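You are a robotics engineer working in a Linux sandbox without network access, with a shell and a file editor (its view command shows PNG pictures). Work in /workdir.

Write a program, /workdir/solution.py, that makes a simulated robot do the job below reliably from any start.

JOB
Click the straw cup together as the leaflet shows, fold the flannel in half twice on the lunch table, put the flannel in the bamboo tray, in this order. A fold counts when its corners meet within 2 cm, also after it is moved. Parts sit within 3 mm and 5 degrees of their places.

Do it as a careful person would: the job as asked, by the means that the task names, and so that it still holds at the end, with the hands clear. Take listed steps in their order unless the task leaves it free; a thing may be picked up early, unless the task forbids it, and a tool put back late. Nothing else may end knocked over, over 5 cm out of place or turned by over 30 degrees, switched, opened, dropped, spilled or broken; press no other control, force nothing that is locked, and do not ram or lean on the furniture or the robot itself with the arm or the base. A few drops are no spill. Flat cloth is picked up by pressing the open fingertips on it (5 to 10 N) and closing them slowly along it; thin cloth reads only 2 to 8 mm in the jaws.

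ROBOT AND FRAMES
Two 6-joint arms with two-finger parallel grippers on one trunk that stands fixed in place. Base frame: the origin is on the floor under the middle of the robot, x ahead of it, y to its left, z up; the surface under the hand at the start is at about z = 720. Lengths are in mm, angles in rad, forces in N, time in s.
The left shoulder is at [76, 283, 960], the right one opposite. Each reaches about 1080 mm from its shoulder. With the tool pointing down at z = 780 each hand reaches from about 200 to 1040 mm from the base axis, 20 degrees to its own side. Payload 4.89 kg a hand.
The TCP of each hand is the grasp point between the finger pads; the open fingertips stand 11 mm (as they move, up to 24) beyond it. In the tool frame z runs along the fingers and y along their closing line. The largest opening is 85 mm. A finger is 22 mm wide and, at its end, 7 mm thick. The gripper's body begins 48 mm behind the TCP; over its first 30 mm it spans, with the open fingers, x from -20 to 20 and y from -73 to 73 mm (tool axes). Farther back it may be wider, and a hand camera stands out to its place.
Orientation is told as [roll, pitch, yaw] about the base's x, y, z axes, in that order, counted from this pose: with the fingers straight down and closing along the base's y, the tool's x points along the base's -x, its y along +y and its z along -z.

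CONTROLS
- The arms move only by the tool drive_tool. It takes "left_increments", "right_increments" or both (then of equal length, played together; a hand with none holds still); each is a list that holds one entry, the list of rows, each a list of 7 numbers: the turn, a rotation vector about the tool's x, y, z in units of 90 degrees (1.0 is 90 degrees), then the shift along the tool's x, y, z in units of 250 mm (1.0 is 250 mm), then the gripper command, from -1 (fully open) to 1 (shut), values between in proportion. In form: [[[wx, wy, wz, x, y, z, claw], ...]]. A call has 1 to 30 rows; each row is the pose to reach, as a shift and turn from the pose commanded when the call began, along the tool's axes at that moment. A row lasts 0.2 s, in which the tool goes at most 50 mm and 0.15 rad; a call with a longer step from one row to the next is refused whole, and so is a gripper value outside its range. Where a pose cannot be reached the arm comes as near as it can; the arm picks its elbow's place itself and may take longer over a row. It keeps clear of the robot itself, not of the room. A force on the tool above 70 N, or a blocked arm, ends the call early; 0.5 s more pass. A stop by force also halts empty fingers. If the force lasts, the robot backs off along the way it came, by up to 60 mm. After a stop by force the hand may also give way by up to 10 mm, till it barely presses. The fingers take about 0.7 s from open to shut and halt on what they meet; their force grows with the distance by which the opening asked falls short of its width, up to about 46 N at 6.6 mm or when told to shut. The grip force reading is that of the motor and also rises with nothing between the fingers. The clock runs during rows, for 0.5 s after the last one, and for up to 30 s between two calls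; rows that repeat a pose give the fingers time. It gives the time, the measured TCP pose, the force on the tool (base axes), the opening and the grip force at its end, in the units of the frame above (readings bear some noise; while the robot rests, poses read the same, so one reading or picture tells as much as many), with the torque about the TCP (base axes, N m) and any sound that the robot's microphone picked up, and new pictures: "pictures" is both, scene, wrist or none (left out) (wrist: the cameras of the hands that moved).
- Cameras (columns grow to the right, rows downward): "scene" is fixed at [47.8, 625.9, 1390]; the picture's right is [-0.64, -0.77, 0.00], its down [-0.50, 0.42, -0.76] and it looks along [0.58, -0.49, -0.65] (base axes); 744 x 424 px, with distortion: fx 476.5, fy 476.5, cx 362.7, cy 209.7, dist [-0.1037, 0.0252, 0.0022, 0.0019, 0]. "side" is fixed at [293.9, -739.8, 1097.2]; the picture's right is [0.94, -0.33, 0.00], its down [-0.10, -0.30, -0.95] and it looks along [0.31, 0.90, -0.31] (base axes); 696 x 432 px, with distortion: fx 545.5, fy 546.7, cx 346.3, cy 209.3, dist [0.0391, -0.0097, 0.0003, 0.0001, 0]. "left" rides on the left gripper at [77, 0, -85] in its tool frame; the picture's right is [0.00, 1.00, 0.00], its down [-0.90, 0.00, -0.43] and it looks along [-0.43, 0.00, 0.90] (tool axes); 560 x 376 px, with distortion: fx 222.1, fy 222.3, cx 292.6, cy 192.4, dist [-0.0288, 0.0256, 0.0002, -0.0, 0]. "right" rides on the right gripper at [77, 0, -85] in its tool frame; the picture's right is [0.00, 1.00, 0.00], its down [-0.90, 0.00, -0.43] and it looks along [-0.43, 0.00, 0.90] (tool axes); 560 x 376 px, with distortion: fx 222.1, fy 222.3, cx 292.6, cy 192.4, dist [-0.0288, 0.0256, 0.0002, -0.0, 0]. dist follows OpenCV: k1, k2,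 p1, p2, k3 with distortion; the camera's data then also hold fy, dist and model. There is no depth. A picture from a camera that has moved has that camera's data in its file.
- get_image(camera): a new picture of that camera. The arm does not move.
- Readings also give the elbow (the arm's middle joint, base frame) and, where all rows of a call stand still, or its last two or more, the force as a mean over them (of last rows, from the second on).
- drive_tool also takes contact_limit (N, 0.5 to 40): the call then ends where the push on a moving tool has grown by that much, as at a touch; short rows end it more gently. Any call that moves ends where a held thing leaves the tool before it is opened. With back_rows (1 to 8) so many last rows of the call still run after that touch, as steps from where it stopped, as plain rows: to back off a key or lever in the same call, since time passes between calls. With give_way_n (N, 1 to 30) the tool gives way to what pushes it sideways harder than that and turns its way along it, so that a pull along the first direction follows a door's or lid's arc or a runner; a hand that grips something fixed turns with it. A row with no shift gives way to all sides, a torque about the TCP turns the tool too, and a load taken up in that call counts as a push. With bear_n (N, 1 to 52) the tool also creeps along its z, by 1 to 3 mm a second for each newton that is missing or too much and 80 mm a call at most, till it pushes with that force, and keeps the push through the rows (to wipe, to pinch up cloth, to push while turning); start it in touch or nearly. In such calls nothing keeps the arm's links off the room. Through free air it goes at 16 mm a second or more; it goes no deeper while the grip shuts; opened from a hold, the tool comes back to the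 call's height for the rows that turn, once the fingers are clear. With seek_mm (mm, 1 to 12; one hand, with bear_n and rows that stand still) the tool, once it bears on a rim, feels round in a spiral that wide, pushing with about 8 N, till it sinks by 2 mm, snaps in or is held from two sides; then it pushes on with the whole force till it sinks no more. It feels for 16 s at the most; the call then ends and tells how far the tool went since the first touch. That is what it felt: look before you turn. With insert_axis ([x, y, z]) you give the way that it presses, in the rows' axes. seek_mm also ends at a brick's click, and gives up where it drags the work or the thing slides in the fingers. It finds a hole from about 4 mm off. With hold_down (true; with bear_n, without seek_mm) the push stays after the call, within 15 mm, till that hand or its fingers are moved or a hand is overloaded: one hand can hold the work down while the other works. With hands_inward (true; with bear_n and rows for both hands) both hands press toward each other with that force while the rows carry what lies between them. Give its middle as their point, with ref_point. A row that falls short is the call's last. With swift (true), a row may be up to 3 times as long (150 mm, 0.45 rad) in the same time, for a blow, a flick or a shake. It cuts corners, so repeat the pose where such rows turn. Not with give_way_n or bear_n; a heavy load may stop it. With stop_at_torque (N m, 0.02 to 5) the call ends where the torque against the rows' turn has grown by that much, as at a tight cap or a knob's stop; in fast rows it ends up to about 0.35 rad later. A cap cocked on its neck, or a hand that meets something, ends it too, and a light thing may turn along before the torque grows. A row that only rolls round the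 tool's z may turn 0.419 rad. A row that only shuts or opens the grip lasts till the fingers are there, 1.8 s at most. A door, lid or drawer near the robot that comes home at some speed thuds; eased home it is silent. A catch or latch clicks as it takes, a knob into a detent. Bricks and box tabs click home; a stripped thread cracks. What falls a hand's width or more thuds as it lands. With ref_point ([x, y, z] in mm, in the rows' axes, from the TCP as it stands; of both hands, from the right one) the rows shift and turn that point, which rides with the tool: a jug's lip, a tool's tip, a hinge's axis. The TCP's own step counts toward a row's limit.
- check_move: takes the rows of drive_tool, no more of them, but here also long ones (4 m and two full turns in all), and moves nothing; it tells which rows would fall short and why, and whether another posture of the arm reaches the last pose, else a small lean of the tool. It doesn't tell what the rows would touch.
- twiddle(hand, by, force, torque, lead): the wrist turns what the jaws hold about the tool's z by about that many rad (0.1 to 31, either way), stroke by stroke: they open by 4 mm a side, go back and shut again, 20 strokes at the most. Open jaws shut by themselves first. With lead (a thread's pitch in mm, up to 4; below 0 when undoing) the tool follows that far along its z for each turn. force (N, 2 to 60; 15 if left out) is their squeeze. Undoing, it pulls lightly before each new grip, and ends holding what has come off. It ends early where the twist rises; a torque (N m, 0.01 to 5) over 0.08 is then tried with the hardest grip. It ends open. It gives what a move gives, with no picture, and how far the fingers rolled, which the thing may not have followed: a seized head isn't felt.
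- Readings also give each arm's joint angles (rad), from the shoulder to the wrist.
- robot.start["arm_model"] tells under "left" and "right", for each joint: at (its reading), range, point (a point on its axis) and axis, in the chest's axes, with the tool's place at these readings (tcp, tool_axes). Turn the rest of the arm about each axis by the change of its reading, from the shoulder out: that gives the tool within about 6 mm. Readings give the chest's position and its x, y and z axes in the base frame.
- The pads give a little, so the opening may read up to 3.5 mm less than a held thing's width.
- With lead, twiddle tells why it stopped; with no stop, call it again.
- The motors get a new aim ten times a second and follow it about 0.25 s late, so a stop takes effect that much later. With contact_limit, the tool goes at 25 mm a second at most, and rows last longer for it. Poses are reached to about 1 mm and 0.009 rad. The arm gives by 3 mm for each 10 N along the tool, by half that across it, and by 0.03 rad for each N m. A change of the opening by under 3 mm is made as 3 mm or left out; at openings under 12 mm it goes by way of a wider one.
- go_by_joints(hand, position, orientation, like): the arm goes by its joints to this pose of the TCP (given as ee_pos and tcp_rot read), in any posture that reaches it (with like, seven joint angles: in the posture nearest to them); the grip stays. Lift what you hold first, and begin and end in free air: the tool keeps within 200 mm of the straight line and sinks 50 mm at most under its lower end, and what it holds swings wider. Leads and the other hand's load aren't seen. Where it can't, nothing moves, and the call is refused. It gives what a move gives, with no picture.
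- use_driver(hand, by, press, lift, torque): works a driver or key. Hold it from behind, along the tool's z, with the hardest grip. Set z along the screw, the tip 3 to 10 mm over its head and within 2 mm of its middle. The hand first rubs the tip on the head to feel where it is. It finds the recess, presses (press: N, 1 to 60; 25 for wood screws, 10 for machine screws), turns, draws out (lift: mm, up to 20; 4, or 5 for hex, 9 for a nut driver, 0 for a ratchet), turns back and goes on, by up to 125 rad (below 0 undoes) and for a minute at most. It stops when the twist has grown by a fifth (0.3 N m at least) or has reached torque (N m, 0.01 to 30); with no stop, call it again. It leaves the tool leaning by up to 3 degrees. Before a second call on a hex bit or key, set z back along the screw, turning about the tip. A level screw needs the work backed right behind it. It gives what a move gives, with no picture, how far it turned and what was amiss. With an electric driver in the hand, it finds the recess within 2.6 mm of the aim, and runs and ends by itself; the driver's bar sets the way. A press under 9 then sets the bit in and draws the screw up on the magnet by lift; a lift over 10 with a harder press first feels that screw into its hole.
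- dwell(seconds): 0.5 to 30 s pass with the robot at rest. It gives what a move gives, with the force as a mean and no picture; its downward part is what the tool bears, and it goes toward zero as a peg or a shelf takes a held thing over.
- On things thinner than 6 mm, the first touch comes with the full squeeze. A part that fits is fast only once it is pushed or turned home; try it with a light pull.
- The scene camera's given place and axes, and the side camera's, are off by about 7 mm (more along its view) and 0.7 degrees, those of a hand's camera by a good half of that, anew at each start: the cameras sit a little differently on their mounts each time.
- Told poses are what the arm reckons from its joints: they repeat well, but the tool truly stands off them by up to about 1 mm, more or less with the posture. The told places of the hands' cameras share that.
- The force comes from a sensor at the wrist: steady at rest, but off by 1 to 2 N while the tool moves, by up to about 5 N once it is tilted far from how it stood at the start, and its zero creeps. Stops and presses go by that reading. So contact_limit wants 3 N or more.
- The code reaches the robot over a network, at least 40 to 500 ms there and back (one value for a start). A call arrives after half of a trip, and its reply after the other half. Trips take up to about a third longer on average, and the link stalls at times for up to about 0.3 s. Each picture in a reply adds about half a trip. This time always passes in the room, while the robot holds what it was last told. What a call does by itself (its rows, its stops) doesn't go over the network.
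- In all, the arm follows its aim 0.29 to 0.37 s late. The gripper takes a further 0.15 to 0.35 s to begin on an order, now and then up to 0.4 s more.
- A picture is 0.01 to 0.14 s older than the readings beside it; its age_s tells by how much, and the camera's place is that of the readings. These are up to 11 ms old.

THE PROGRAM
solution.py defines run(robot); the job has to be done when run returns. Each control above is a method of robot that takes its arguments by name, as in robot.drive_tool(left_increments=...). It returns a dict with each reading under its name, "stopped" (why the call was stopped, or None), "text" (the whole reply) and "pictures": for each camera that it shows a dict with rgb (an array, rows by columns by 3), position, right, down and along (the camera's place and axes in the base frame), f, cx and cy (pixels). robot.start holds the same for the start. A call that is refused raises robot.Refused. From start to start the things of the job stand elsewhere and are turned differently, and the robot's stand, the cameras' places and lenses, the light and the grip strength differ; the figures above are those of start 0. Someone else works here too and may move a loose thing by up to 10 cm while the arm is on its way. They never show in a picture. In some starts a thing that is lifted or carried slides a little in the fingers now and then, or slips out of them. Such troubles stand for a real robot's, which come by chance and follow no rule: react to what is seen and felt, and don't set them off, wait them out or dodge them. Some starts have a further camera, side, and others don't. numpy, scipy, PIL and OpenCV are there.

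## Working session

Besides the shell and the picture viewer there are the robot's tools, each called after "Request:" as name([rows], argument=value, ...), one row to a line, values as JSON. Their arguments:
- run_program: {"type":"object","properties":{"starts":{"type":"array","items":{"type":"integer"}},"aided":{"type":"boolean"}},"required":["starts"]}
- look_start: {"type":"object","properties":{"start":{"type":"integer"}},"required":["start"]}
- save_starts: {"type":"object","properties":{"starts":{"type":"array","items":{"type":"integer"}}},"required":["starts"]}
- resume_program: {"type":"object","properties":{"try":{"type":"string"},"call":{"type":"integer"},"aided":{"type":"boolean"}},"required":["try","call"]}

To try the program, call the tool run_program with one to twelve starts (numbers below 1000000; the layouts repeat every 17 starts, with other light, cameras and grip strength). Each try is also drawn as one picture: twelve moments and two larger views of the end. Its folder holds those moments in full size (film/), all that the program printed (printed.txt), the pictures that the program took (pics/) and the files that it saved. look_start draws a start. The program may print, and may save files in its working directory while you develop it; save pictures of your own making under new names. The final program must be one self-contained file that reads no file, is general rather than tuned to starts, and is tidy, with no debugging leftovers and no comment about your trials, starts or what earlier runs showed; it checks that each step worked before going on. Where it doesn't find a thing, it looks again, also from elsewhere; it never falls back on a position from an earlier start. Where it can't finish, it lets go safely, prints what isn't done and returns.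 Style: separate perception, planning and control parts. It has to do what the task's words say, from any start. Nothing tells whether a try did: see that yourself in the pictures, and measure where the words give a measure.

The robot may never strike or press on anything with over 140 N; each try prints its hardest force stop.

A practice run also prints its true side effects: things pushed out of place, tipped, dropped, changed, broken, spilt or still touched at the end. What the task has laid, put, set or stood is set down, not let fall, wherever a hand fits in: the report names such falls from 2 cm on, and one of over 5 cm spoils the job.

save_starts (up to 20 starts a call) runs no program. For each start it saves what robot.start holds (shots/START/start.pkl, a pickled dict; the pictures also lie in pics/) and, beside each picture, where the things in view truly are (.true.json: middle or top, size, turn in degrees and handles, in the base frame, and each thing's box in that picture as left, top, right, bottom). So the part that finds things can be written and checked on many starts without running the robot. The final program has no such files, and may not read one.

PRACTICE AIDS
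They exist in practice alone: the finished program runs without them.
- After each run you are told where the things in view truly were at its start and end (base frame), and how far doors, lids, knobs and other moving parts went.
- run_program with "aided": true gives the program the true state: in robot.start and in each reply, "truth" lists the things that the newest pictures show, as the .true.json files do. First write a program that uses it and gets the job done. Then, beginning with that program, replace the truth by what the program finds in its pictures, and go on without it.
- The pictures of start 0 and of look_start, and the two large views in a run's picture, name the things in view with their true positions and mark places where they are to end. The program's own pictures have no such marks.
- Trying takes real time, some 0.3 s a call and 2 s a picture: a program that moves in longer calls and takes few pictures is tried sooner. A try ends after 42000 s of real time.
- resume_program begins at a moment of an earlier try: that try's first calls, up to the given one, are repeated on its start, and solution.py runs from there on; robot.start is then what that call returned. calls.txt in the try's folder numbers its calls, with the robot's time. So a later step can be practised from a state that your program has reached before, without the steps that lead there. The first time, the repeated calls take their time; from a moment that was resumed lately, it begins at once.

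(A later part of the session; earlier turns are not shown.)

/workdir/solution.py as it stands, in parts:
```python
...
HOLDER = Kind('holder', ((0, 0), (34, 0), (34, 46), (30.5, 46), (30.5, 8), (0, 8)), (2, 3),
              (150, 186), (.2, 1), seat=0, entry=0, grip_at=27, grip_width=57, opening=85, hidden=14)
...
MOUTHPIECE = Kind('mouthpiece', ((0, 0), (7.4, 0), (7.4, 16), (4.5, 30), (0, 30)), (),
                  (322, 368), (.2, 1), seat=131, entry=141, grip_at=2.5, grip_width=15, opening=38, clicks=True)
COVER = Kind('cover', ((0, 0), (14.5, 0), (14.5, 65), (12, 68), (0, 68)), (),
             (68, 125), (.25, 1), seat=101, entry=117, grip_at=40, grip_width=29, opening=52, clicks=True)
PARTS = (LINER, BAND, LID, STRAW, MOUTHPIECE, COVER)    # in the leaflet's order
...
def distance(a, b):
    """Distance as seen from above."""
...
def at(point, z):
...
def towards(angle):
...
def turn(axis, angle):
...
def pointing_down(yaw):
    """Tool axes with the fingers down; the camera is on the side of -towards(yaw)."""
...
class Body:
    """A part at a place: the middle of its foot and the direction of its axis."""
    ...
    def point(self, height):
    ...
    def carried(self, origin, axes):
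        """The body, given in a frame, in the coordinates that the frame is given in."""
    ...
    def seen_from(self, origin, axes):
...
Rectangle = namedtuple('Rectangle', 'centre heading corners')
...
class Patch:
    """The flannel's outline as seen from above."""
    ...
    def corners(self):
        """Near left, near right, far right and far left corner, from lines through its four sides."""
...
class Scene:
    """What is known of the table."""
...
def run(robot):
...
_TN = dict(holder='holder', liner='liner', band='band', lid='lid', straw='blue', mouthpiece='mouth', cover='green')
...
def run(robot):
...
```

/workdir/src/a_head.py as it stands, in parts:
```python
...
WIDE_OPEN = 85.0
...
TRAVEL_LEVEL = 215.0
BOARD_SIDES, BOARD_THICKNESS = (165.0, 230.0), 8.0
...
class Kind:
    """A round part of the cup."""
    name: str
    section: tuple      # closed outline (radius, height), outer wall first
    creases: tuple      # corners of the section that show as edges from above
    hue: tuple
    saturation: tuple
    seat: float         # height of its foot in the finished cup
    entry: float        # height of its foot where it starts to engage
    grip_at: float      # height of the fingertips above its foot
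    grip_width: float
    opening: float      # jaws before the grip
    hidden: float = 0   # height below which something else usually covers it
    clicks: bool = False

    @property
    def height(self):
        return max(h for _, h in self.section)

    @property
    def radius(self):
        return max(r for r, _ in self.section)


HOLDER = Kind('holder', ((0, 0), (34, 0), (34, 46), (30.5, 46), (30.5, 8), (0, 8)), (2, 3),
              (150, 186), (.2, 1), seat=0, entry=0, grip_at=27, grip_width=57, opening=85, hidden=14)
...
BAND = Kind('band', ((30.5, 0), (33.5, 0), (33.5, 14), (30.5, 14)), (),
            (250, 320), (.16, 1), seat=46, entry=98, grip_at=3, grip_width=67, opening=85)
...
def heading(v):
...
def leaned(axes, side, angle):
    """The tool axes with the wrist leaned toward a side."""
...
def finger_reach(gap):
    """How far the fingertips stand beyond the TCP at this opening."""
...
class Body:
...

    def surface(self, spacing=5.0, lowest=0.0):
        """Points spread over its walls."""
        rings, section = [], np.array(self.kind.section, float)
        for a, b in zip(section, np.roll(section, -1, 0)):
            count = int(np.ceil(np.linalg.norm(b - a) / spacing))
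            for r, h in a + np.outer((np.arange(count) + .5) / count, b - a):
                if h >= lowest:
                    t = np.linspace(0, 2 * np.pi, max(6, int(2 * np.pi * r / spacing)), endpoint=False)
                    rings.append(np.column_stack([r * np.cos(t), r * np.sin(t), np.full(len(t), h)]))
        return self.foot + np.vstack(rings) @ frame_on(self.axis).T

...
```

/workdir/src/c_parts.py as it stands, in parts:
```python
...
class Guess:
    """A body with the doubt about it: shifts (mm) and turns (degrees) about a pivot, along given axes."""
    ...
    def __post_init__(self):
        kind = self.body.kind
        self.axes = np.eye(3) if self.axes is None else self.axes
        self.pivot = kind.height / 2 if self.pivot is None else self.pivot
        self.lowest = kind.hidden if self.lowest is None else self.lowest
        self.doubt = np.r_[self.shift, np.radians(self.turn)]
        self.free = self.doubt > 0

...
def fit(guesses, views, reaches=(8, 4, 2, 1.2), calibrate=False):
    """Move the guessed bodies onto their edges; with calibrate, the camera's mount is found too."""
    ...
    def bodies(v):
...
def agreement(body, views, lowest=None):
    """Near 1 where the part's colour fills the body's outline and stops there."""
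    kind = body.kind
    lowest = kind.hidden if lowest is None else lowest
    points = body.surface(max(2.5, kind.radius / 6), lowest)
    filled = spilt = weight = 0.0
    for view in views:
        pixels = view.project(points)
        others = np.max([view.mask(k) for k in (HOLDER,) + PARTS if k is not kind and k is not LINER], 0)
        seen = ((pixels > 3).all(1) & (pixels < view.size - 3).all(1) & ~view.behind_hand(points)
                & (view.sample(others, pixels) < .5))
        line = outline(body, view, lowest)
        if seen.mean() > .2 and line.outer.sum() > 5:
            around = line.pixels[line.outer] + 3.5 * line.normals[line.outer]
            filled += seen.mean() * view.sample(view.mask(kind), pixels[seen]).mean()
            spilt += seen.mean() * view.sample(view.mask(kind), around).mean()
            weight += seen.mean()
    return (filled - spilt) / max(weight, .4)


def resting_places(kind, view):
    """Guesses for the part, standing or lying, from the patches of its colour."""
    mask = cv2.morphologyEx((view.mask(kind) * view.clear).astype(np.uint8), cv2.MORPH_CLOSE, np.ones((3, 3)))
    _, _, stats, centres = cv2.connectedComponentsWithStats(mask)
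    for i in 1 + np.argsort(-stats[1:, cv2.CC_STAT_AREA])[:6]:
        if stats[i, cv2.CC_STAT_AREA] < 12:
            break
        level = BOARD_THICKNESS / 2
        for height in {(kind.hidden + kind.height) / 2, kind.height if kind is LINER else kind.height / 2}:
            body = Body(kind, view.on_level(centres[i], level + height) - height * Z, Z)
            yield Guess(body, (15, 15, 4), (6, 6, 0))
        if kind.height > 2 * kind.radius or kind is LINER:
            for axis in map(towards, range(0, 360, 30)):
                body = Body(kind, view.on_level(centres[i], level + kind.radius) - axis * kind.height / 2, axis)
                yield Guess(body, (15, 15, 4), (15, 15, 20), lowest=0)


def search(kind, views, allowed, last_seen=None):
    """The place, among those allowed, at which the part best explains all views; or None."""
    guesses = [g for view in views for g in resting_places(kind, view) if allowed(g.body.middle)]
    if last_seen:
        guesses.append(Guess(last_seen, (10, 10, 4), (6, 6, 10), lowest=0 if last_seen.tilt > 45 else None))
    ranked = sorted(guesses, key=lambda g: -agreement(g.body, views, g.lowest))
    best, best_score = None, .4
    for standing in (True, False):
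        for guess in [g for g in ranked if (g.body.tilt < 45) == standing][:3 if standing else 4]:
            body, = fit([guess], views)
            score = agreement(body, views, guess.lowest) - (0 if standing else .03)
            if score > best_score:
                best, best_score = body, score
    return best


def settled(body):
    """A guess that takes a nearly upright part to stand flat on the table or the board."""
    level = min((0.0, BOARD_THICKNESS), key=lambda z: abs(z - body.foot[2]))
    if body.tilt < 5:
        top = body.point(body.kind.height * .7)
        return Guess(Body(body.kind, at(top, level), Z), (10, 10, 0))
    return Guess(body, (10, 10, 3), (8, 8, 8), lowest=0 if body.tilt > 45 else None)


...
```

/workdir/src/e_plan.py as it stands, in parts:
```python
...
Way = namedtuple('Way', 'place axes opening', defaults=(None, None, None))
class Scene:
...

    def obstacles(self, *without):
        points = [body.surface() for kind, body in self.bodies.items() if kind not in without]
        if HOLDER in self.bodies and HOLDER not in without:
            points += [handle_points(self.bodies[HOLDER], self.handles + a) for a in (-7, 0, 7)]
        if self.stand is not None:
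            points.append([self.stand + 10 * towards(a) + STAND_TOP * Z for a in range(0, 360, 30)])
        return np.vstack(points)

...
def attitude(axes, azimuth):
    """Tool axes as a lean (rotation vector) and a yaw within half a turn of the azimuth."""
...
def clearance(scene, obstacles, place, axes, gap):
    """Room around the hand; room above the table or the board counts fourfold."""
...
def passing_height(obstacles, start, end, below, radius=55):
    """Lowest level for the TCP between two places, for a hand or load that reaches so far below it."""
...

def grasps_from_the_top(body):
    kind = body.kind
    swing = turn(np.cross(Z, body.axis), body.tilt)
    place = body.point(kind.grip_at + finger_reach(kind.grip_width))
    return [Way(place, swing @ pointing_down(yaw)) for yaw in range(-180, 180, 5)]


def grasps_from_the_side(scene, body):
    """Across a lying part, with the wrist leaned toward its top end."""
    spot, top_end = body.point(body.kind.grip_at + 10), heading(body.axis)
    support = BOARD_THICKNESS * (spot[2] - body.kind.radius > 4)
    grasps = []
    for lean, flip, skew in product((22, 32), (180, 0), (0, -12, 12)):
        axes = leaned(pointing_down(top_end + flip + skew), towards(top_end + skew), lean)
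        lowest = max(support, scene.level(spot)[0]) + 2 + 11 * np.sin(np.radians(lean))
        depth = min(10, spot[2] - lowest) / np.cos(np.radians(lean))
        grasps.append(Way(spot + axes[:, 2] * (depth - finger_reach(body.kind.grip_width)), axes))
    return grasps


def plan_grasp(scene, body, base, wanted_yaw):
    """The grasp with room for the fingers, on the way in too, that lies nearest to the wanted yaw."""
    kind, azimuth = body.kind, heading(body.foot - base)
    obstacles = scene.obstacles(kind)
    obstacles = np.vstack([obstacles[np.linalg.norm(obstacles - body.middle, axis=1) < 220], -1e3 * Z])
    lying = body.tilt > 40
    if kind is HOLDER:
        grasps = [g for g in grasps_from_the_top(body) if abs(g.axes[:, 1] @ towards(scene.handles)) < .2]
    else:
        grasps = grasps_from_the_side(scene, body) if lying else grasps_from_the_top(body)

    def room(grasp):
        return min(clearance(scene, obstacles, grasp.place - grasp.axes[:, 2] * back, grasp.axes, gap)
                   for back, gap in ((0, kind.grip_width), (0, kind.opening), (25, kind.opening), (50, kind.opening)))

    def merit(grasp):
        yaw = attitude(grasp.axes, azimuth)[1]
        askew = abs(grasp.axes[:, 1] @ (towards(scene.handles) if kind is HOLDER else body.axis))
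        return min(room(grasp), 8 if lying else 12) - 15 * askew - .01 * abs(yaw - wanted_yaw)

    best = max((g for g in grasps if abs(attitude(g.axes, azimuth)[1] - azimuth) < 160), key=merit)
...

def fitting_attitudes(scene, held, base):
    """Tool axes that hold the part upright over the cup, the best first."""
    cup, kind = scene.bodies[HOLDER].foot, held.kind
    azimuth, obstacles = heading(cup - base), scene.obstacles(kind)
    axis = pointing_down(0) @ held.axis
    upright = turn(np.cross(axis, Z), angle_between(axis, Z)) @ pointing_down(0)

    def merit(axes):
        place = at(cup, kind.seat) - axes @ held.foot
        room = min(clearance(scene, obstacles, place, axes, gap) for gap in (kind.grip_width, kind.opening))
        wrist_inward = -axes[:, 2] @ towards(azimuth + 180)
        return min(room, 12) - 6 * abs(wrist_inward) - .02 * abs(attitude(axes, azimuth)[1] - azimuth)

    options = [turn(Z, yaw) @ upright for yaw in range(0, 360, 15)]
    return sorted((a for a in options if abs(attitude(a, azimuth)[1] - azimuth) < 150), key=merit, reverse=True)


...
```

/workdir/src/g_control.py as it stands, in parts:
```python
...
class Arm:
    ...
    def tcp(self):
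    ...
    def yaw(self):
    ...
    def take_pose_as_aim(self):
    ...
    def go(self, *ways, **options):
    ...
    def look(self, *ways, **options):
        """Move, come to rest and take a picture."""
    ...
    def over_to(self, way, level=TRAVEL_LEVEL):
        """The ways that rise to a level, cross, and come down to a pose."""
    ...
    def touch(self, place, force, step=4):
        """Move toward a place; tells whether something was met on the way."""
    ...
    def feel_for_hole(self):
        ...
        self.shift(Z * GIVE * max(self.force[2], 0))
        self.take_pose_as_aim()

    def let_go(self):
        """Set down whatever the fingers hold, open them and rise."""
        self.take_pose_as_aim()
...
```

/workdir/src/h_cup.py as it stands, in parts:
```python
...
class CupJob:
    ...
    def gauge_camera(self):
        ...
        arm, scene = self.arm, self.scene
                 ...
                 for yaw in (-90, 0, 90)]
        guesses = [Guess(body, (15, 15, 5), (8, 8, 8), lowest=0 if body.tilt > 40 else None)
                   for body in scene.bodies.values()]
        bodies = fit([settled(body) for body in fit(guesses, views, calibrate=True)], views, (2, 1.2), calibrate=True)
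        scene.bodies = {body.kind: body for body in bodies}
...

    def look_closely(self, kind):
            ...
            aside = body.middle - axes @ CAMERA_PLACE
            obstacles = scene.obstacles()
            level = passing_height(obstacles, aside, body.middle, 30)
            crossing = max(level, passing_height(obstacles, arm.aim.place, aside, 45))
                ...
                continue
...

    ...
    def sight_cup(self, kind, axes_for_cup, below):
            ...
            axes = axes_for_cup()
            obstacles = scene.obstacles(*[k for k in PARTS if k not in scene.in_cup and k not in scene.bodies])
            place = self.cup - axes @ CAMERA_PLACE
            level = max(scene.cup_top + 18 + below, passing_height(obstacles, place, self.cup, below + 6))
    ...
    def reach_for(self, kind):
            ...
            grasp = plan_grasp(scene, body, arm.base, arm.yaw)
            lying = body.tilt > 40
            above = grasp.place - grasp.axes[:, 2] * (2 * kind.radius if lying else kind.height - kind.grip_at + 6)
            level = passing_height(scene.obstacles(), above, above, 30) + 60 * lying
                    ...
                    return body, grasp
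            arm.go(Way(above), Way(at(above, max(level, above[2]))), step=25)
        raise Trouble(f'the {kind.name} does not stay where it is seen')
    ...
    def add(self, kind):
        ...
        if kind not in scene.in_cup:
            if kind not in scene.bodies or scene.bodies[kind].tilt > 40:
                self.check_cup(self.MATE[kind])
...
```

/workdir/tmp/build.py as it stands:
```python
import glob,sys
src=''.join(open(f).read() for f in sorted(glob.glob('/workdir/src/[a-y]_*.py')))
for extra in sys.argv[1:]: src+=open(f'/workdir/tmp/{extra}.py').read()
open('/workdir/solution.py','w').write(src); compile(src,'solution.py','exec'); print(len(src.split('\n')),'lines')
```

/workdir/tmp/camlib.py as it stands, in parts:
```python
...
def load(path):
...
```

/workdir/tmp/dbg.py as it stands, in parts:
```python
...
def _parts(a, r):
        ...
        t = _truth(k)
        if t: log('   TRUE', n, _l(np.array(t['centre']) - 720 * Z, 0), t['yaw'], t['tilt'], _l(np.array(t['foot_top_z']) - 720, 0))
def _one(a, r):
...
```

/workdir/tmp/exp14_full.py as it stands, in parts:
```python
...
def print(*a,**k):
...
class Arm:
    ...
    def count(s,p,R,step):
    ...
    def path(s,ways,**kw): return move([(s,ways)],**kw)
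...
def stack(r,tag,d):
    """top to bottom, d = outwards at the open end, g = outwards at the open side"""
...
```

```bash
cd /workdir && cat > tmp/mock.py <<'EOF'
import sys,pickle,json,os,types
sys.path.insert(0,'/workdir'); os.chdir('/tmp'); 
if os.path.exists('log.txt'): os.remove('log.txt')
import solution as S, numpy as np
from solution import *
s=int(sys.argv[1]); T=json.load(open(f'/workdir/shots/{s}/pics/000_scene.true.json')); T=T if isinstance(T,list) else T.get('things',T)
for c in('right','left'):
    U=json.load(open(f'/workdir/shots/{s}/pics/000_{c}.true.json')); T+=U if isinstance(U,list) else U.get('things',U)
tr=lambda n:next(t for t in T if n in t['name'])
W={}
for k in (HOLDER,)+PARTS:
    t=tr(S._TN[k.name]); ax=turn(towards(t['yaw']),t['tilt'])@Z; W[k]=Body(k,np.array(t['centre'])-720*Z-ax*(36 if k is HOLDER else k.height/2),ax)
class Robot:
    class Refused(Exception): pass
    def __init__(r):
        r.start=pickle.load(open(f'/workdir/shots/{s}/start.pkl','rb')); r.d=dict(r.start); r.t=0; r.held=None; r.calls=0; r.pics=0
        r.P={h:(np.array(r.d[h+'_ee_pos']),pointing_down(0)) for h in('left','right')}
    def check_move(r,**k): return {'text':'every row is in reach'}
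    def drive_tool(r,left_increments=None,right_increments=None,contact_limit=None,pictures=None,**k):
        stop=None; r.calls+=1; r.pics+=bool(pictures)
        for h,rows in(('left',left_increments),('right',right_increments)):
            if rows is None: continue
            rows=np.array(rows[0]); assert 1<=len(rows)<=30; p,R=r.P[h]; q0,R0=p,R
            for w in rows:
                q=p+R@w[3:6]*250; Q=R@Rotation.from_rotvec(w[:3]*np.pi/2).as_matrix()
                assert np.linalg.norm(q-q0)<=50 and Rotation.from_matrix(R0.T@Q).magnitude()<=.15,(np.linalg.norm(q-q0),Rotation.from_matrix(R0.T@Q).magnitude()); q0,R0=q,Q
            g=(1-rows[-1,6])*42.5; fn=[f.function for f in __import__('inspect').stack()]
            if contact_limit and 'reach_for' not in fn and contact_limit!=5: stop='touch'; q=q+Z*(24 if 'gauge_table' in fn else 9)*(contact_limit!=3)
            if h=='right' and 'fold' not in fn:
                if r.held is None and g<57:
                    for kk,b in W.items():
                        if distance(b.point(kk.grip_at+5),q)<22 and q[2]-720<b.point(kk.grip_at)[2]+32 and g<kk.grip_width and kk not in SC[0].in_cup and (kk is not HOLDER or 'move_holder' in fn): r.held=b.seen_from(q-720*Z,Q)
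                if r.held:
                    W[r.held.kind]=r.held.carried(q-720*Z,Q)
                    if g>r.held.kind.grip_width+1: r.held=None
                    else: g=r.held.kind.grip_width
            elif g<1: g=5
            r.P[h]=q,Q; r.d[h+'_ee_pos']=q.round(1).tolist(); r.d[h+'_tcp_rot']=Rotation.from_matrix(Q@pointing_down(0)).as_euler('xyz').tolist(); r.d[h+'_finger_gap']=round(g,1); n=len(rows)
        r.t+=.2*n+.8; r.d.update(stopped=stop,text='',time_s=round(r.t,1),pictures={'left':0,'right':0},heard='snap' if 'press' in fn else ''); return dict(r.d)
S.View=lambda shot,cam,th,tcp,ax,gap: types.SimpleNamespace(tcp=tcp,tool_axes=ax)
S.search=lambda k,v,al,last=None: W[k]
S.fit=lambda G,v,reaches=None,calibrate=False:[W[g.body.kind] for g in G]
S.agreement=lambda *a:.8
S.handle_heading=lambda h,v: tr('holder')['yaw'] if h.foot[1]>O[1]-300 else 90
O=np.array(tr('lunch')['top']); S.find_table_edge=lambda v:O[0]-405
def rect(c,y,sd): return Rectangle(np.array(c,float),y,np.array([c+a*sd[0]/2*towards(y)+b*sd[1]/2*towards(y+90) for a,b in((1,1),(-1,1),(-1,-1),(1,-1))]))
S.find_rectangle=lambda v,sd,n,sp: rect(at(tr('bamboo')['centre'],18),tr('bamboo')['yaw']%90,sd) if sd[0]==sd[1] else rect(at(tr('board')['centre'],8),(tr('board')['yaw']+90)%180,sd)
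def poly(C):
    C=np.array(C,float); B=np.vstack([a+np.outer(np.arange(0,1,1/distance(a,b)),b-a) for a,b in zip(C,np.roll(C,-1,0))]); return Patch(np.c_[B,0*B[:,0]],True)
def ff(v,e,level=3):
    fn=[f.function for f in __import__('inspect').stack()]; o=O[:2]
    if 'put_in_tray' in fn:
        ff.n+=1
        if ff.n>1: return poly(rect(at(tr('bamboo')['centre'],0),tr('bamboo')['yaw'],(150,150)).corners[:,:2])
    if 'put_in_tray' in fn or 'fold_again' in fn: return poly(o+[[-305,105],[-305,-45],[-160,-45],[-160,105]])
    if 'fold_once' in fn: return poly(o+[[-305,105],[-305,-195],[-160,-195],[-160,105]])
    if 'corners_to_lift' in fn: return poly(o+[[-214,80],[-360,-50],[-280,-120],[-66,-136],[-80,-60]])
    if v.tool_axes is not None and ff.m==0: ff.m=1; return poly(o+[[-189,201],[-262,27],[-170,30],[21,126]])
    return poly(o+[[-301,84],[-265,-206],[13,-181],[-13,101]])
ff.n=ff.m=0; S.find_flannel=ff
SC=[]; _i=Scene.__init__
def i2(x): _i(x); SC.append(x)
Scene.__init__=i2
R=Robot(); S.run(R); print(s,'time',round(R.t),'calls',R.calls,'pics',R.pics,{k.name:W[k].foot.round().tolist() for k in (HOLDER,MOUTHPIECE,COVER)})
EOF
python3 tmp/build.py dbg; python3 tmp/mock.py 0 2>&1 | tail -12; grep '!!' /tmp/log.txt | head
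```

```text
1754 lines
0 time 364 calls 151 pics 44 {'holder': [445.0, -424.0, 8.0], 'mouthpiece': [445.0, -424.0, 123.0], 'cover': [445.0, -424.0, 92.0]}
```

```bash
cd /workdir && for s in 4 6 7 10 14; do python3 tmp/mock.py $s 2>&1 | tail -4;  grep '!!' /tmp/log.txt | head -3; done; grep -A45 ">> add mouth" /tmp/log.txt | cut -c1-170 | head -48
```

```text
4 time 375 calls 154 pics 45 {'holder': [545.0, -520.0, 8.0], 'mouthpiece': [545.0, -520.0, 129.0], 'cover': [545.0, -520.0, 92.0]}
6 time 372 calls 154 pics 45 {'holder': [545.0, -432.0, 8.0], 'mouthpiece': [545.0, -432.0, 129.0], 'cover': [545.0, -432.0, 92.0]}
Not done: click the cup together (there is no room to grip the band).
7 time 260 calls 104 pics 23 {'holder': [495.0, -570.0, 8.0], 'mouthpiece': [769.0, -319.0, 11.0], 'cover': [600.0, -475.0, 8.0]}
!! look_closely: there is no room to grip the band
!! reach_for: there is no room to grip the band
!! pick_up: there is no room to grip the band
10 time 367 calls 152 pics 44 {'holder': [545.0, -470.0, 8.0], 'mouthpiece': [545.0, -470.0, 123.0], 'cover': [545.0, -470.0, 93.0]}
Not done: click the cup together (there is no room to grip the mouthpiece).
14 time 348 calls 150 pics 39 {'holder': [445.0, -520.0, 8.0], 'mouthpiece': [705.0, -255.0, 11.0], 'cover': [550.0, -425.0, 8.0]}
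!! look_closely: there is no room to grip the mouthpiece
!! reach_for: there is no room to grip the mouthpiece
!! pick_up: there is no room to grip the mouthpiece
>> add mouthpiece
   160.4 r n1 [445.0, -520.0, 171.4] > [445.0, -520.0, 171.4] y-15 l0 F[0.0, 0.0, 0.0] g85.0/0.1  
>> sight_cup straw . 24
   162.6 r n7 [519.3, -539.9, 183.0] > [519.3, -539.9, 183.0] y-15 l0 F[0.0, 0.0, 0.0] g85.0/0.1 wrist  
<< sight_cup  .
   SEEN straw mid [445.0, -520.0, 79.0] ax [0.0, 0.0, 1.0]
>> pick_up mouthpiece
>> reach_for mouthpiece
>> look_closely mouthpiece
!! look_closely: there is no room to grip the mouthpiece
!! reach_for: there is no room to grip the mouthpiece
!! pick_up: there is no room to grip the mouthpiece
!! add: there is no room to grip the mouthpiece
>> let_go
   164.0 l n3 [560.2, 330.0, 335.0] > [560.2, 330.0, 335.0] y-0 l0 F[0.0, 0.0, 0.0] g85.0/0.0  
   165.0 l n1 [560.2, 330.0, 335.0] > [560.2, 330.0, 335.0] y-0 l0 F[0.0, 0.0, 0.0] g85.0/0.0  
>> let_go
   166.4 r n3 [519.3, -539.9, 183.0] > [519.3, -539.9, 183.0] y-15 l0 F[0.0, 0.0, 0.0] g85.0/0.1  
   167.6 r n2 [519.3, -539.9, 215.0] > [519.3, -539.9, 215.0] y-15 l0 F[0.0, 0.0, 0.0] g85.0/0.1  
>> add mouthpiece
   168.6 r n1 [519.3, -539.9, 215.0] > [519.3, -539.9, 215.0] y-15 l0 F[0.0, 0.0, 0.0] g85.0/0.1  
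>> sight_cup straw . 24
   170.6 r n6 [519.4, -539.9, 183.0] > [519.4, -539.9, 183.0] y-15 l0 F[0.0, 0.0, 0.0] g85.0/0.1 wrist  
<< sight_cup  .
   SEEN straw mid [445.0, -520.0, 79.0] ax [0.0, 0.0, 1.0]
>> pick_up mouthpiece
>> reach_for mouthpiece
>> look_closely mouthpiece
!! look_closely: there is no room to grip the mouthpiece
!! reach_for: there is no room to grip the mouthpiece
!! pick_up: there is no room to grip the mouthpiece
!! add: there is no room to grip the mouthpiece
>> let_go
   172.0 l n3 [560.2, 330.0, 335.0] > [560.2, 330.0, 335.0] y-0 l0 F[0.0, 0.0, 0.0] g85.0/0.0  
   173.0 l n1 [560.2, 330.0, 335.0] > [560.2, 330.0, 335.0] y-0 l0 F[0.0, 0.0, 0.0] g85.0/0.0  
>> let_go
   174.4 r n3 [519.4, -539.9, 183.0] > [519.4, -539.9, 183.0] y-15 l0 F[0.0, 0.0, 0.0] g85.0/0.1  
   175.6 r n2 [519.4, -539.9, 215.0] > [519.4, -539.9, 215.0] y-15 l0 F[0.0, 0.0, 0.0] g85.0/0.1  
>> add mouthpiece
   176.6 r n1 [519.4, -539.9, 215.0] > [519.4, -539.9, 215.0] y-15 l0 F[0.0, 0.0, 0.0] g85.0/0.1  
>> sight_cup straw . 24
   178.6 r n6 [519.4, -539.9, 183.0] > [519.4, -539.9, 183.0] y-15 l0 F[0.0, 0.0, 0.0] g85.0/0.1 wrist  
<< sight_cup  .
   SEEN straw mid [445.0, -520.0, 79.0] ax [0.0, 0.0, 1.0]
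>> pick_up mouthpiece
>> reach_for mouthpiece
>> look_closely mouthpiece
!! look_closely: there is no room to grip the mouthpiece
```

```bash
cd /workdir && cat > tmp/t6.py <<'EOF'
from plib import *
fs=[]
for s in (4,6,7,10,14):
    for c in('right','side','scene'):
        p=f'shots/{s}/pics/000_{c}.png'
        if not os.path.exists(p): continue
        T=json.load(open(p.replace('.png','.true.json'))); T=T if isinstance(T,list) else T.get('things',T)
        B=np.array([t['box'] for t in T if 'box' in t and any(k in t['name'] for k in('board','mouth','band','liner'))])
        if not len(B): continue
        im=cv2.imread(p); x0,y0=B[:,:2].min(0)-12; x1,y1=B[:,2:].max(0)+12; m=max(x1-x0,y1-y0)
        im=cv2.warpAffine(im,np.array([[400/m,0,-x0*400/m],[0,400/m,-y0*400/m]]),(400,330),flags=cv2.INTER_CUBIC); cv2.putText(im,f'{s} {c}',(5,20),0,.6,(0,0,255),2)
        cv2.imwrite(f'/tmp/o_{s:02d}{c}.png',im)
    print(s,[(t['name'][-10:],t['centre'],t['yaw'],t['tilt'],t['foot_top_z']) for t in T if 'tilt' in t and (t['tilt'] or 'board' in t['name'])])
EOF
rm -f /tmp/o_*; python3 tmp/t6.py; python3 tmp/mont.py tmp/m.png 4 400 /tmp/o_*
```

```text
4 [('mouthpiece', [586.0, -273.0, 728.0], -20.0, 102, [717.0, 738.0]), ('arts board', [695.0, -345.0, 742.0], -90.0, 0, [720.0, 765.0])]
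6 [('mouthpiece', [577.0, -191.0, 728.0], -60.0, 102, [717.0, 738.0]), ('arts board', [708.0, -249.0, 742.0], -84.0, 0, [720.0, 765.0])]
7 [(' name band', [731.0, -418.0, 734.0], -90.0, 13, [720.0, 749.0]), ('mouthpiece', [755.0, -325.0, 728.0], -67.0, 102, [717.0, 738.0]), ('arts board', [645.0, -395.0, 742.0], -90.0, 0, [720.0, 765.0])]
10 [(' cup liner', [800.0, -220.0, 769.0], 107.0, 12, [718.0, 821.0]), ('arts board', [695.0, -295.0, 742.0], -90.0, 0, [720.0, 765.0])]
14 [('mouthpiece', [699.0, -269.0, 728.0], -23.0, 102, [717.0, 738.0]), ('arts board', [595.0, -345.0, 742.0], -90.0, 0, [720.0, 765.0])]
```

View /workdir/tmp/m.png

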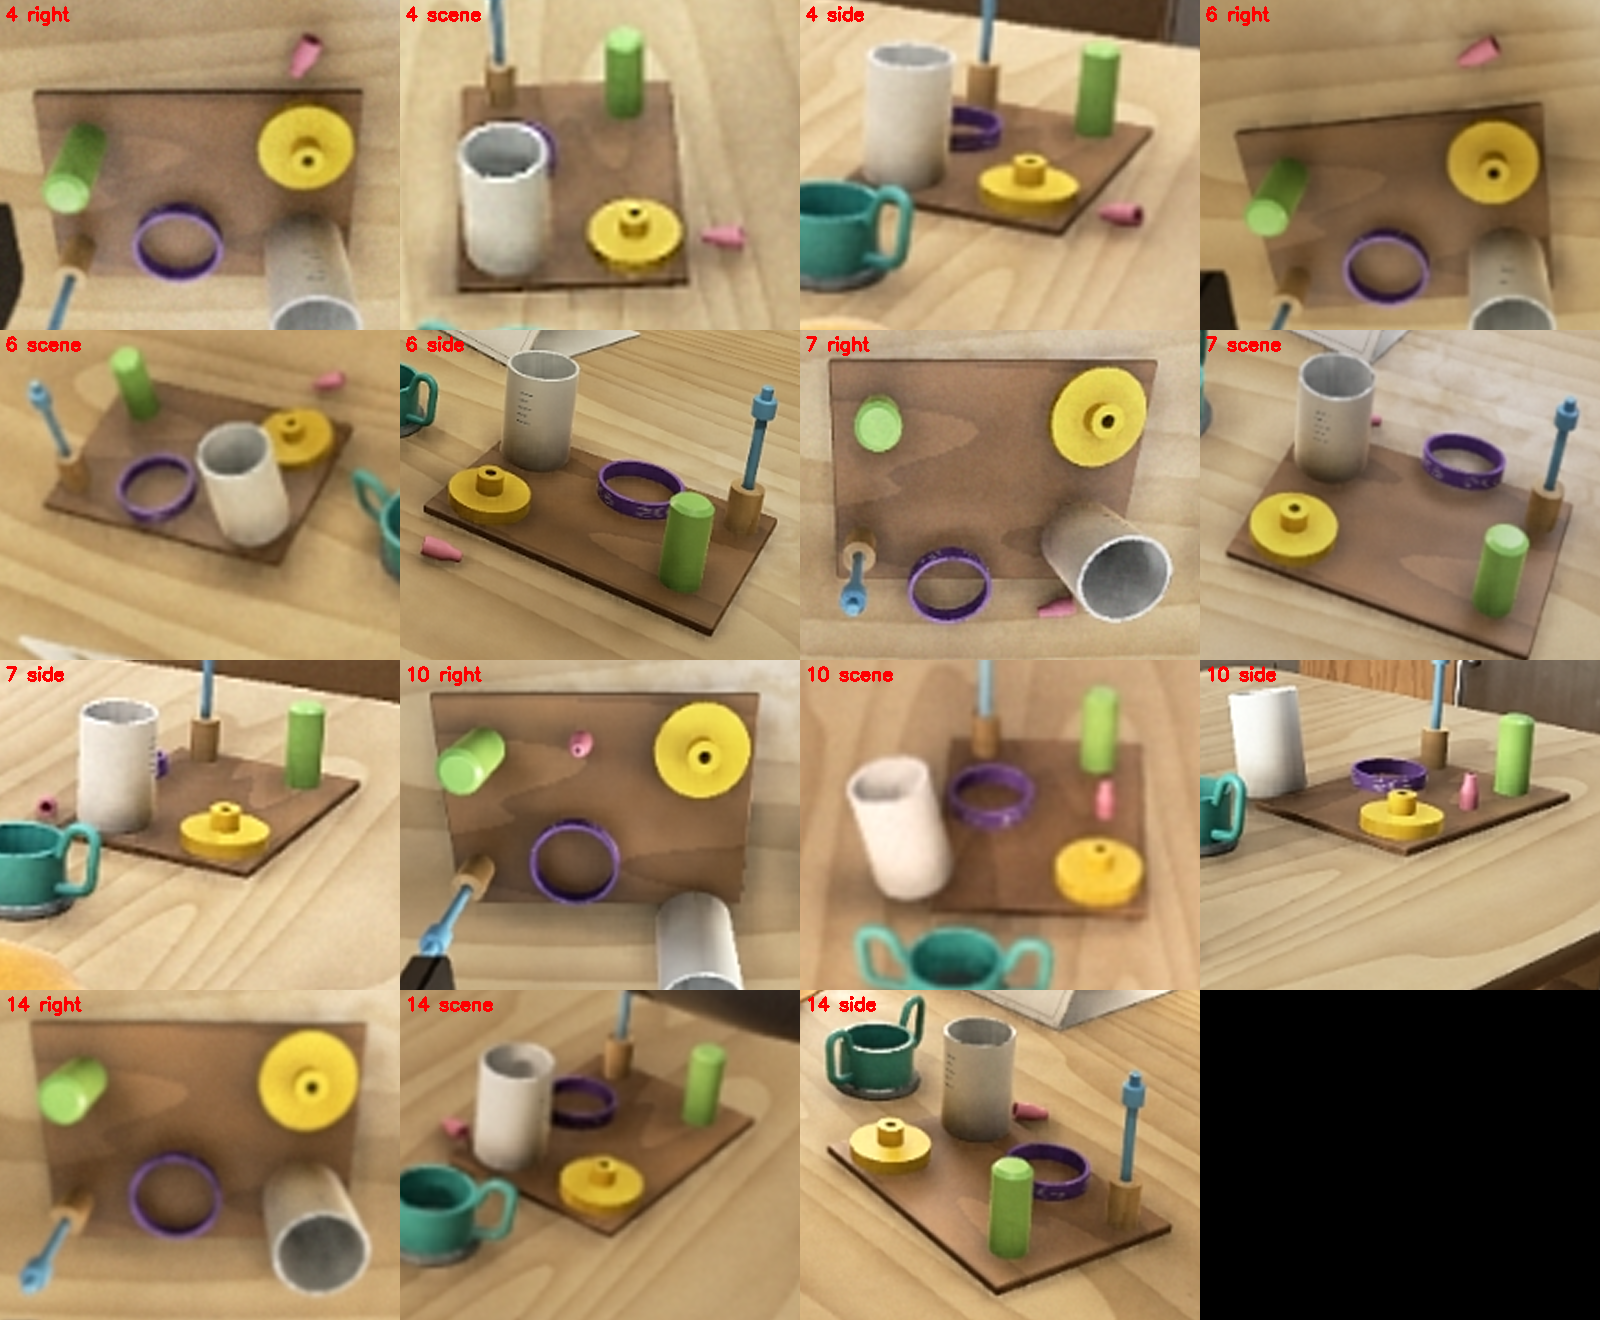

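```bash
cd /workdir && cat > tmp/ed.py <<'EOF'
def sub(f,a,b,n=1):
    f='/workdir/'+f; s=open(f).read(); assert s.count(a)>=1,(f,a); assert n is None or s.count(a)==n,(f,a,s.count(a)); open(f,'w').write(s.replace(a,b))
def cut(f,a,b,new):
    f='/workdir/'+f; s=open(f).read(); i=s.index(a); j=s.index(b,i+1) if b else len(s); open(f,'w').write(s[:i]+new+s[j:])
EOF
python3 - <<'EOF'
import sys; sys.path.insert(0,'/workdir/tmp')
from ed import *
cut('src/e_plan.py','def grasps_from_the_top','def fitting_attitudes','''def grasps_from_the_top(body):
    kind = body.kind
    swing = turn(np.cross(Z, body.axis), body.tilt)
    place = body.point(kind.grip_at + finger_reach(kind.grip_width) + (2 if kind is BAND and body.tilt > 5 else 0))
    return [Way(place, swing @ pointing_down(yaw), kind.opening) for yaw in range(-180, 180, 5)]


def grasps_from_the_side(scene, body):
    """Across a lying part, with the wrist leaned toward its top end."""
    kind = body.kind
    spot, top_end = body.point(kind.grip_at + 10), heading(body.axis)
    grasps = []
    for lean, flip, skew, play in product((22, 32), (180, 0), (0, -10, 10), (18, 11)):
        axes = leaned(pointing_down(top_end + flip + skew), towards(top_end + skew), lean)
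        lowest = scene.level(spot)[0] + 2 + 11 * np.sin(np.radians(lean))
        depth = min(10, spot[2] - lowest) / np.cos(np.radians(lean))
        grasps.append(Way(spot + axes[:, 2] * (depth - finger_reach(kind.grip_width)), axes, kind.grip_width + play))
    return grasps


def plan_grasp(scene, body, base, wanted_yaw):
    """The grasp with most room for the fingers, on the way in too, that lies nearest to the wanted yaw."""
    kind, azimuth = body.kind, heading(body.foot - base)
    obstacles = scene.obstacles(kind)
    if body.surface()[:, 2].min() < BOARD_THICKNESS / 2:
        obstacles = np.vstack([obstacles, scene.board_edge()])
    obstacles = obstacles[np.argsort(np.linalg.norm(obstacles - body.middle, axis=1))[:4000]]
    if kind is HOLDER:
        grasps = [g for g in grasps_from_the_top(body) if abs(g.axes[:, 1] @ towards(scene.handles)) < .2]
    else:
        grasps = grasps_from_the_side(scene, body) if body.lying else grasps_from_the_top(body)

    def merit(grasp):
        room = min(clearance(scene, obstacles, grasp.place - grasp.axes[:, 2] * back, grasp.axes, gap)
                   for back, gap in ((0, kind.grip_width), (0, grasp.opening), (25, grasp.opening), (50, grasp.opening)))
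        askew = abs(grasp.axes[:, 1] @ (towards(scene.handles) if kind is HOLDER else body.axis))
        return min(room, 5 if body.lying else 12) - 15 * askew - .004 * abs(attitude(grasp.axes, azimuth)[1] - wanted_yaw)

    return max((g for g in grasps if abs(attitude(g.axes, azimuth)[1] - azimuth) < 160), key=merit)


''')
sub('src/e_plan.py','''    def obstacles(self''','''    def board_edge(self):
        corners = self.board.corners
        return np.vstack([np.linspace(a, b, 70) for a, b in zip(corners, np.roll(corners, -1, 0))])

    def obstacles(self''')
sub('src/a_head.py','''    def surface(self''','''    @property
    def lying(self):
        return self.tilt > 40

    @property
    def lowest_seen(self):
        """Its height from which on nothing is likely to cover it."""
        return 0 if self.lying else self.kind.hidden

    def surface(self''')
sub('src/c_parts.py',"self.lowest = kind.hidden if self.lowest is None else self.lowest","self.lowest = self.body.lowest_seen if self.lowest is None else self.lowest")
sub('src/c_parts.py',"lowest = kind.hidden if lowest is None else lowest","lowest = body.lowest_seen if lowest is None else lowest")
sub('src/c_parts.py',"(15, 15, 20), lowest=0)","(15, 15, 20))")
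sub('src/c_parts.py',"(6, 6, 10), lowest=0 if last_seen.tilt > 45 else None))","(6, 6, 10)))")
sub('src/c_parts.py',"(8, 8, 8), lowest=0 if body.tilt > 45 else None)","(8, 8, 8))")
sub('src/c_parts.py',"agreement(g.body, views, g.lowest))","agreement(g.body, views))")
sub('src/c_parts.py',"agreement(body, views, guess.lowest)","agreement(body, views)")
sub('src/c_parts.py',"(g.body.tilt < 45) == standing","g.body.lying != standing")
sub('src/h_cup.py','''        guesses = [Guess(body, (15, 15, 5), (8, 8, 8), lowest=0 if body.tilt > 40 else None)
                   for body in scene.bodies.values()]
''','''        guesses = [Guess(body, (15, 15, 5), (8, 8, 8)) for body in scene.bodies.values()]
''')
cut('src/h_cup.py',"            lying = body.tilt > 40\n","            arm.go(Way(above), Way(at",'''            depth = 2 * kind.radius if body.lying else kind.height - kind.grip_at + 6
            above = grasp.place - grasp.axes[:, 2] * depth
            level = passing_height(scene.obstacles(), above, above, 30) + 60 * body.lying
            arm.go(*arm.over_to(grasp._replace(place=above), level), step=30)
            if not arm.touch(grasp.place, 6, step=5):
                view = arm.look()
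                seen, = fit([Guess(body, (3, 3, 0))], [view], (4, 2, 1.2))
                if distance(seen.foot, body.foot) < 3 and agreement(seen, [view]) > .3:
                    return body, grasp
''')
sub('src/h_cup.py',"scene.bodies[kind].tilt > 40","scene.bodies[kind].lying")
sub('src/h_cup.py',"            obstacles = scene.obstacles(*[k for k in PARTS if k not in scene.in_cup and k not in scene.bodies])\n","            obstacles = scene.obstacles()\n")
sub('src/g_control.py','''        self.take_pose_as_aim()
        if self.aim.opening < self.gap - 1 or self.aim.opening == 0 and self.gap > 1.5:
            self.touch(at(self.aim.place, 28), 5)
''','''        if self.aim.opening == WIDE_OPEN and self.tcp[2] > TRAVEL_LEVEL:
            return
        self.take_pose_as_aim()
        if self.aim.opening < self.gap - 1.5 or self.aim.opening == HOLDER.grip_width - 1:
            self.touch(at(self.aim.place, 28), 5)
''')
sub('tmp/mock.py',"ax=turn(towards(t['yaw']),t['tilt'])@Z","ax=turn(towards(t['yaw']+90 if t['tilt']>50 else 90),t['tilt'])@Z")
EOF
python3 tmp/build.py dbg; for s in 4 6 7 10 14; do python3 tmp/mock.py $s 2>&1 | tail -4;  grep '!!' /tmp/log.txt | head -3; grep "<< reach_for" /tmp/log.txt | grep -v "lean 0" | sed 's/ERR.*tilt//' | cut -c1-170; done; grep -A42 ">> add mouth" /tmp/log.txt | cut -c1-150 | tail -28
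```

```text
1763 lines
4 time 375 calls 154 pics 45 {'holder': [545.0, -520.0, 8.0], 'mouthpiece': [545.0, -520.0, 129.0], 'cover': [545.0, -520.0, 93.0]}
<< reach_for  (mouthpiece mid [586.0, -273.0, 8.0] ax [0.919, -0.335, -0.208], Way([591.2, -274.9, 28.4] yaw -20 lean 22))
6 time 371 calls 154 pics 45 {'holder': [545.0, -432.0, 8.0], 'mouthpiece': [545.0, -432.0, 129.0], 'cover': [545.0, -432.0, 92.0]}
<< reach_for  (mouthpiece mid [577.0, -191.0, 8.0] ax [0.489, -0.847, -0.208], Way([579.8, -195.8, 28.4] yaw -60 lean 22))
7 time 381 calls 155 pics 45 {'holder': [495.0, -570.0, 8.0], 'mouthpiece': [495.0, -570.0, 129.0], 'cover': [495.0, -570.0, 93.0]}
<< reach_for  (band mid [731.0, -418.0, 14.0] ax [0.225, -0.0, 0.974], Way([734.3, -418.0, 28.5] yaw -130 lean 13))
<< reach_for  (mouthpiece mid [755.0, -325.0, 8.0] ax [0.382, -0.9, -0.208], Way([758.8, -334.0, 28.2] yaw -67 lean 32))
10 time 368 calls 152 pics 44 {'holder': [545.0, -470.0, 8.0], 'mouthpiece': [545.0, -470.0, 122.0], 'cover': [545.0, -470.0, 92.0]}
<< reach_for  (liner mid [800.0, -220.0, 49.0] ax [0.208, -0.0, 0.978], Way([808.2, -220.0, 87.8] yaw 90 lean 12))
14 time 376 calls 154 pics 45 {'holder': [445.0, -520.0, 8.0], 'mouthpiece': [445.0, -520.0, 129.0], 'cover': [445.0, -520.0, 93.0]}
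<< reach_for  (mouthpiece mid [699.0, -269.0, 8.0] ax [0.9, -0.382, -0.208], Way([708.0, -272.8, 28.2] yaw -23 lean 32))
<< reach_for  (mouthpiece mid [699.0, -269.0, 8.0] ax [0.9, -0.382, -0.208], Way([708.0, -272.8, 28.2] yaw -23 lean 32))
   174.6 r n2 [708.0, -272.8, 28.2] > [708.1, -272.8, 28.2] y-23 l32 F[0.0, 0.0, 0.0] g15.0/0.1  
<< pick_up  (mouthpiece mid [-2.3, 0.0, 22.4] ax [-0.94, 0.0, -0.342], Way([708.0, -272.8, 28.2] yaw -23 lean 32))
>> bring_over_cup mouthpiece mid [-2.3, 0.0, 22.4] ax [-0.94, 0.0, -0.342]
   177.0 r n8 [708.0, -272.8, 213.5] > [708.1, -272.8, 213.5] y-23 l32 F[0.0, 0.0, 0.0] g15.0/0.1  
   181.8 r n20 [439.4, -541.1, 231.4] > [439.4, -541.0, 231.5] y75 l70 F[0.0, 0.0, 0.0] g15.0/0.1 wrist  
<< bring_over_cup  mouthpiece mid [-2.3, -0.0, 22.3] ax [-0.94, 0.0, -0.342]
   HELD mouthpiece mid [445.1, -520.0, 226.0] ax [0.0, -0.0, 1.0]
>> lower_into_cup mouthpiece mid [-2.3, -0.0, 22.3] ax [-0.94, 0.0, -0.342]
   183.4 r n4 [439.3, -541.0, 177.5] > [439.4, -541.0, 177.5] y75 l70 F[0.0, 0.0, 0.0] g15.0/0.1  
   184.8 r n3 [439.3, -541.0, 164.5] > [439.4, -541.0, 164.5] y75 l70 F[0.0, 0.0, 0.0] g15.0/0.1 5  
   186.8 r n6 [439.3, -541.0, 141.5] > [439.4, -541.0, 150.5] y75 l70 F[0.0, 0.0, 0.0] g15.0/0.1 9 touch 
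<< lower_into_cup  True
>> press 14 0.00 .
   188.0 r n2 [439.4, -541.0, 149.4] > [439.4, -541.0, 149.4] y75 l70 F[0.0, 0.0, 0.0] g15.0/0.1  
   189.2 r n2 [439.4, -541.0, 149.4] > [439.4, -541.0, 149.4] y75 l70 F[0.0, 0.0, 0.0] g38.0/0.1  
   191.2 r n6 [431.5, -570.4, 240.5] > [431.5, -570.4, 240.5] y75 l70 F[0.0, 0.0, 0.0] g38.0/0.1  
>> add cover
>> pick_up cover
>> reach_for cover
>> look_closely cover
   195.2 r n16 [569.9, -350.6, 118.0] > [569.9, -350.6, 118.0] y75 l0 F[0.0, 0.0, 0.0] g60.0/0.1 wrist  
   196.8 r n4 [550.0, -425.0, 118.0] > [550.0, -425.0, 118.0] y75 l0 F[0.0, 0.0, 0.0] g60.0/0.1 wrist  
<< look_closely  cover mid [550.0, -425.0, 42.0] ax [0.0, 0.0, 1.0]
   198.2 r n3 [550.0, -425.0, 105.3] > [550.0, -425.0, 105.3] y75 l0 F[0.0, 0.0, 0.0] g52.0/0.1  
   200.4 r n7 [550.0, -425.0, 71.3] > [550.0, -425.0, 71.3] y75 l0 F[0.0, 0.0, 0.0] g52.0/0.1 6  
   201.8 r n3 [550.0, -425.0, 71.3] > [550.0, -425.0, 71.3] y75 l0 F[0.0, 0.0, 0.0] g52.0/0.1 wrist  
<< reach_for  (cover mid [550.0, -425.0, 42.0] ax [0.0, 0.0, 1.0], Way([550.0, -425.0, 71.3] yaw 75 lean 0))
```

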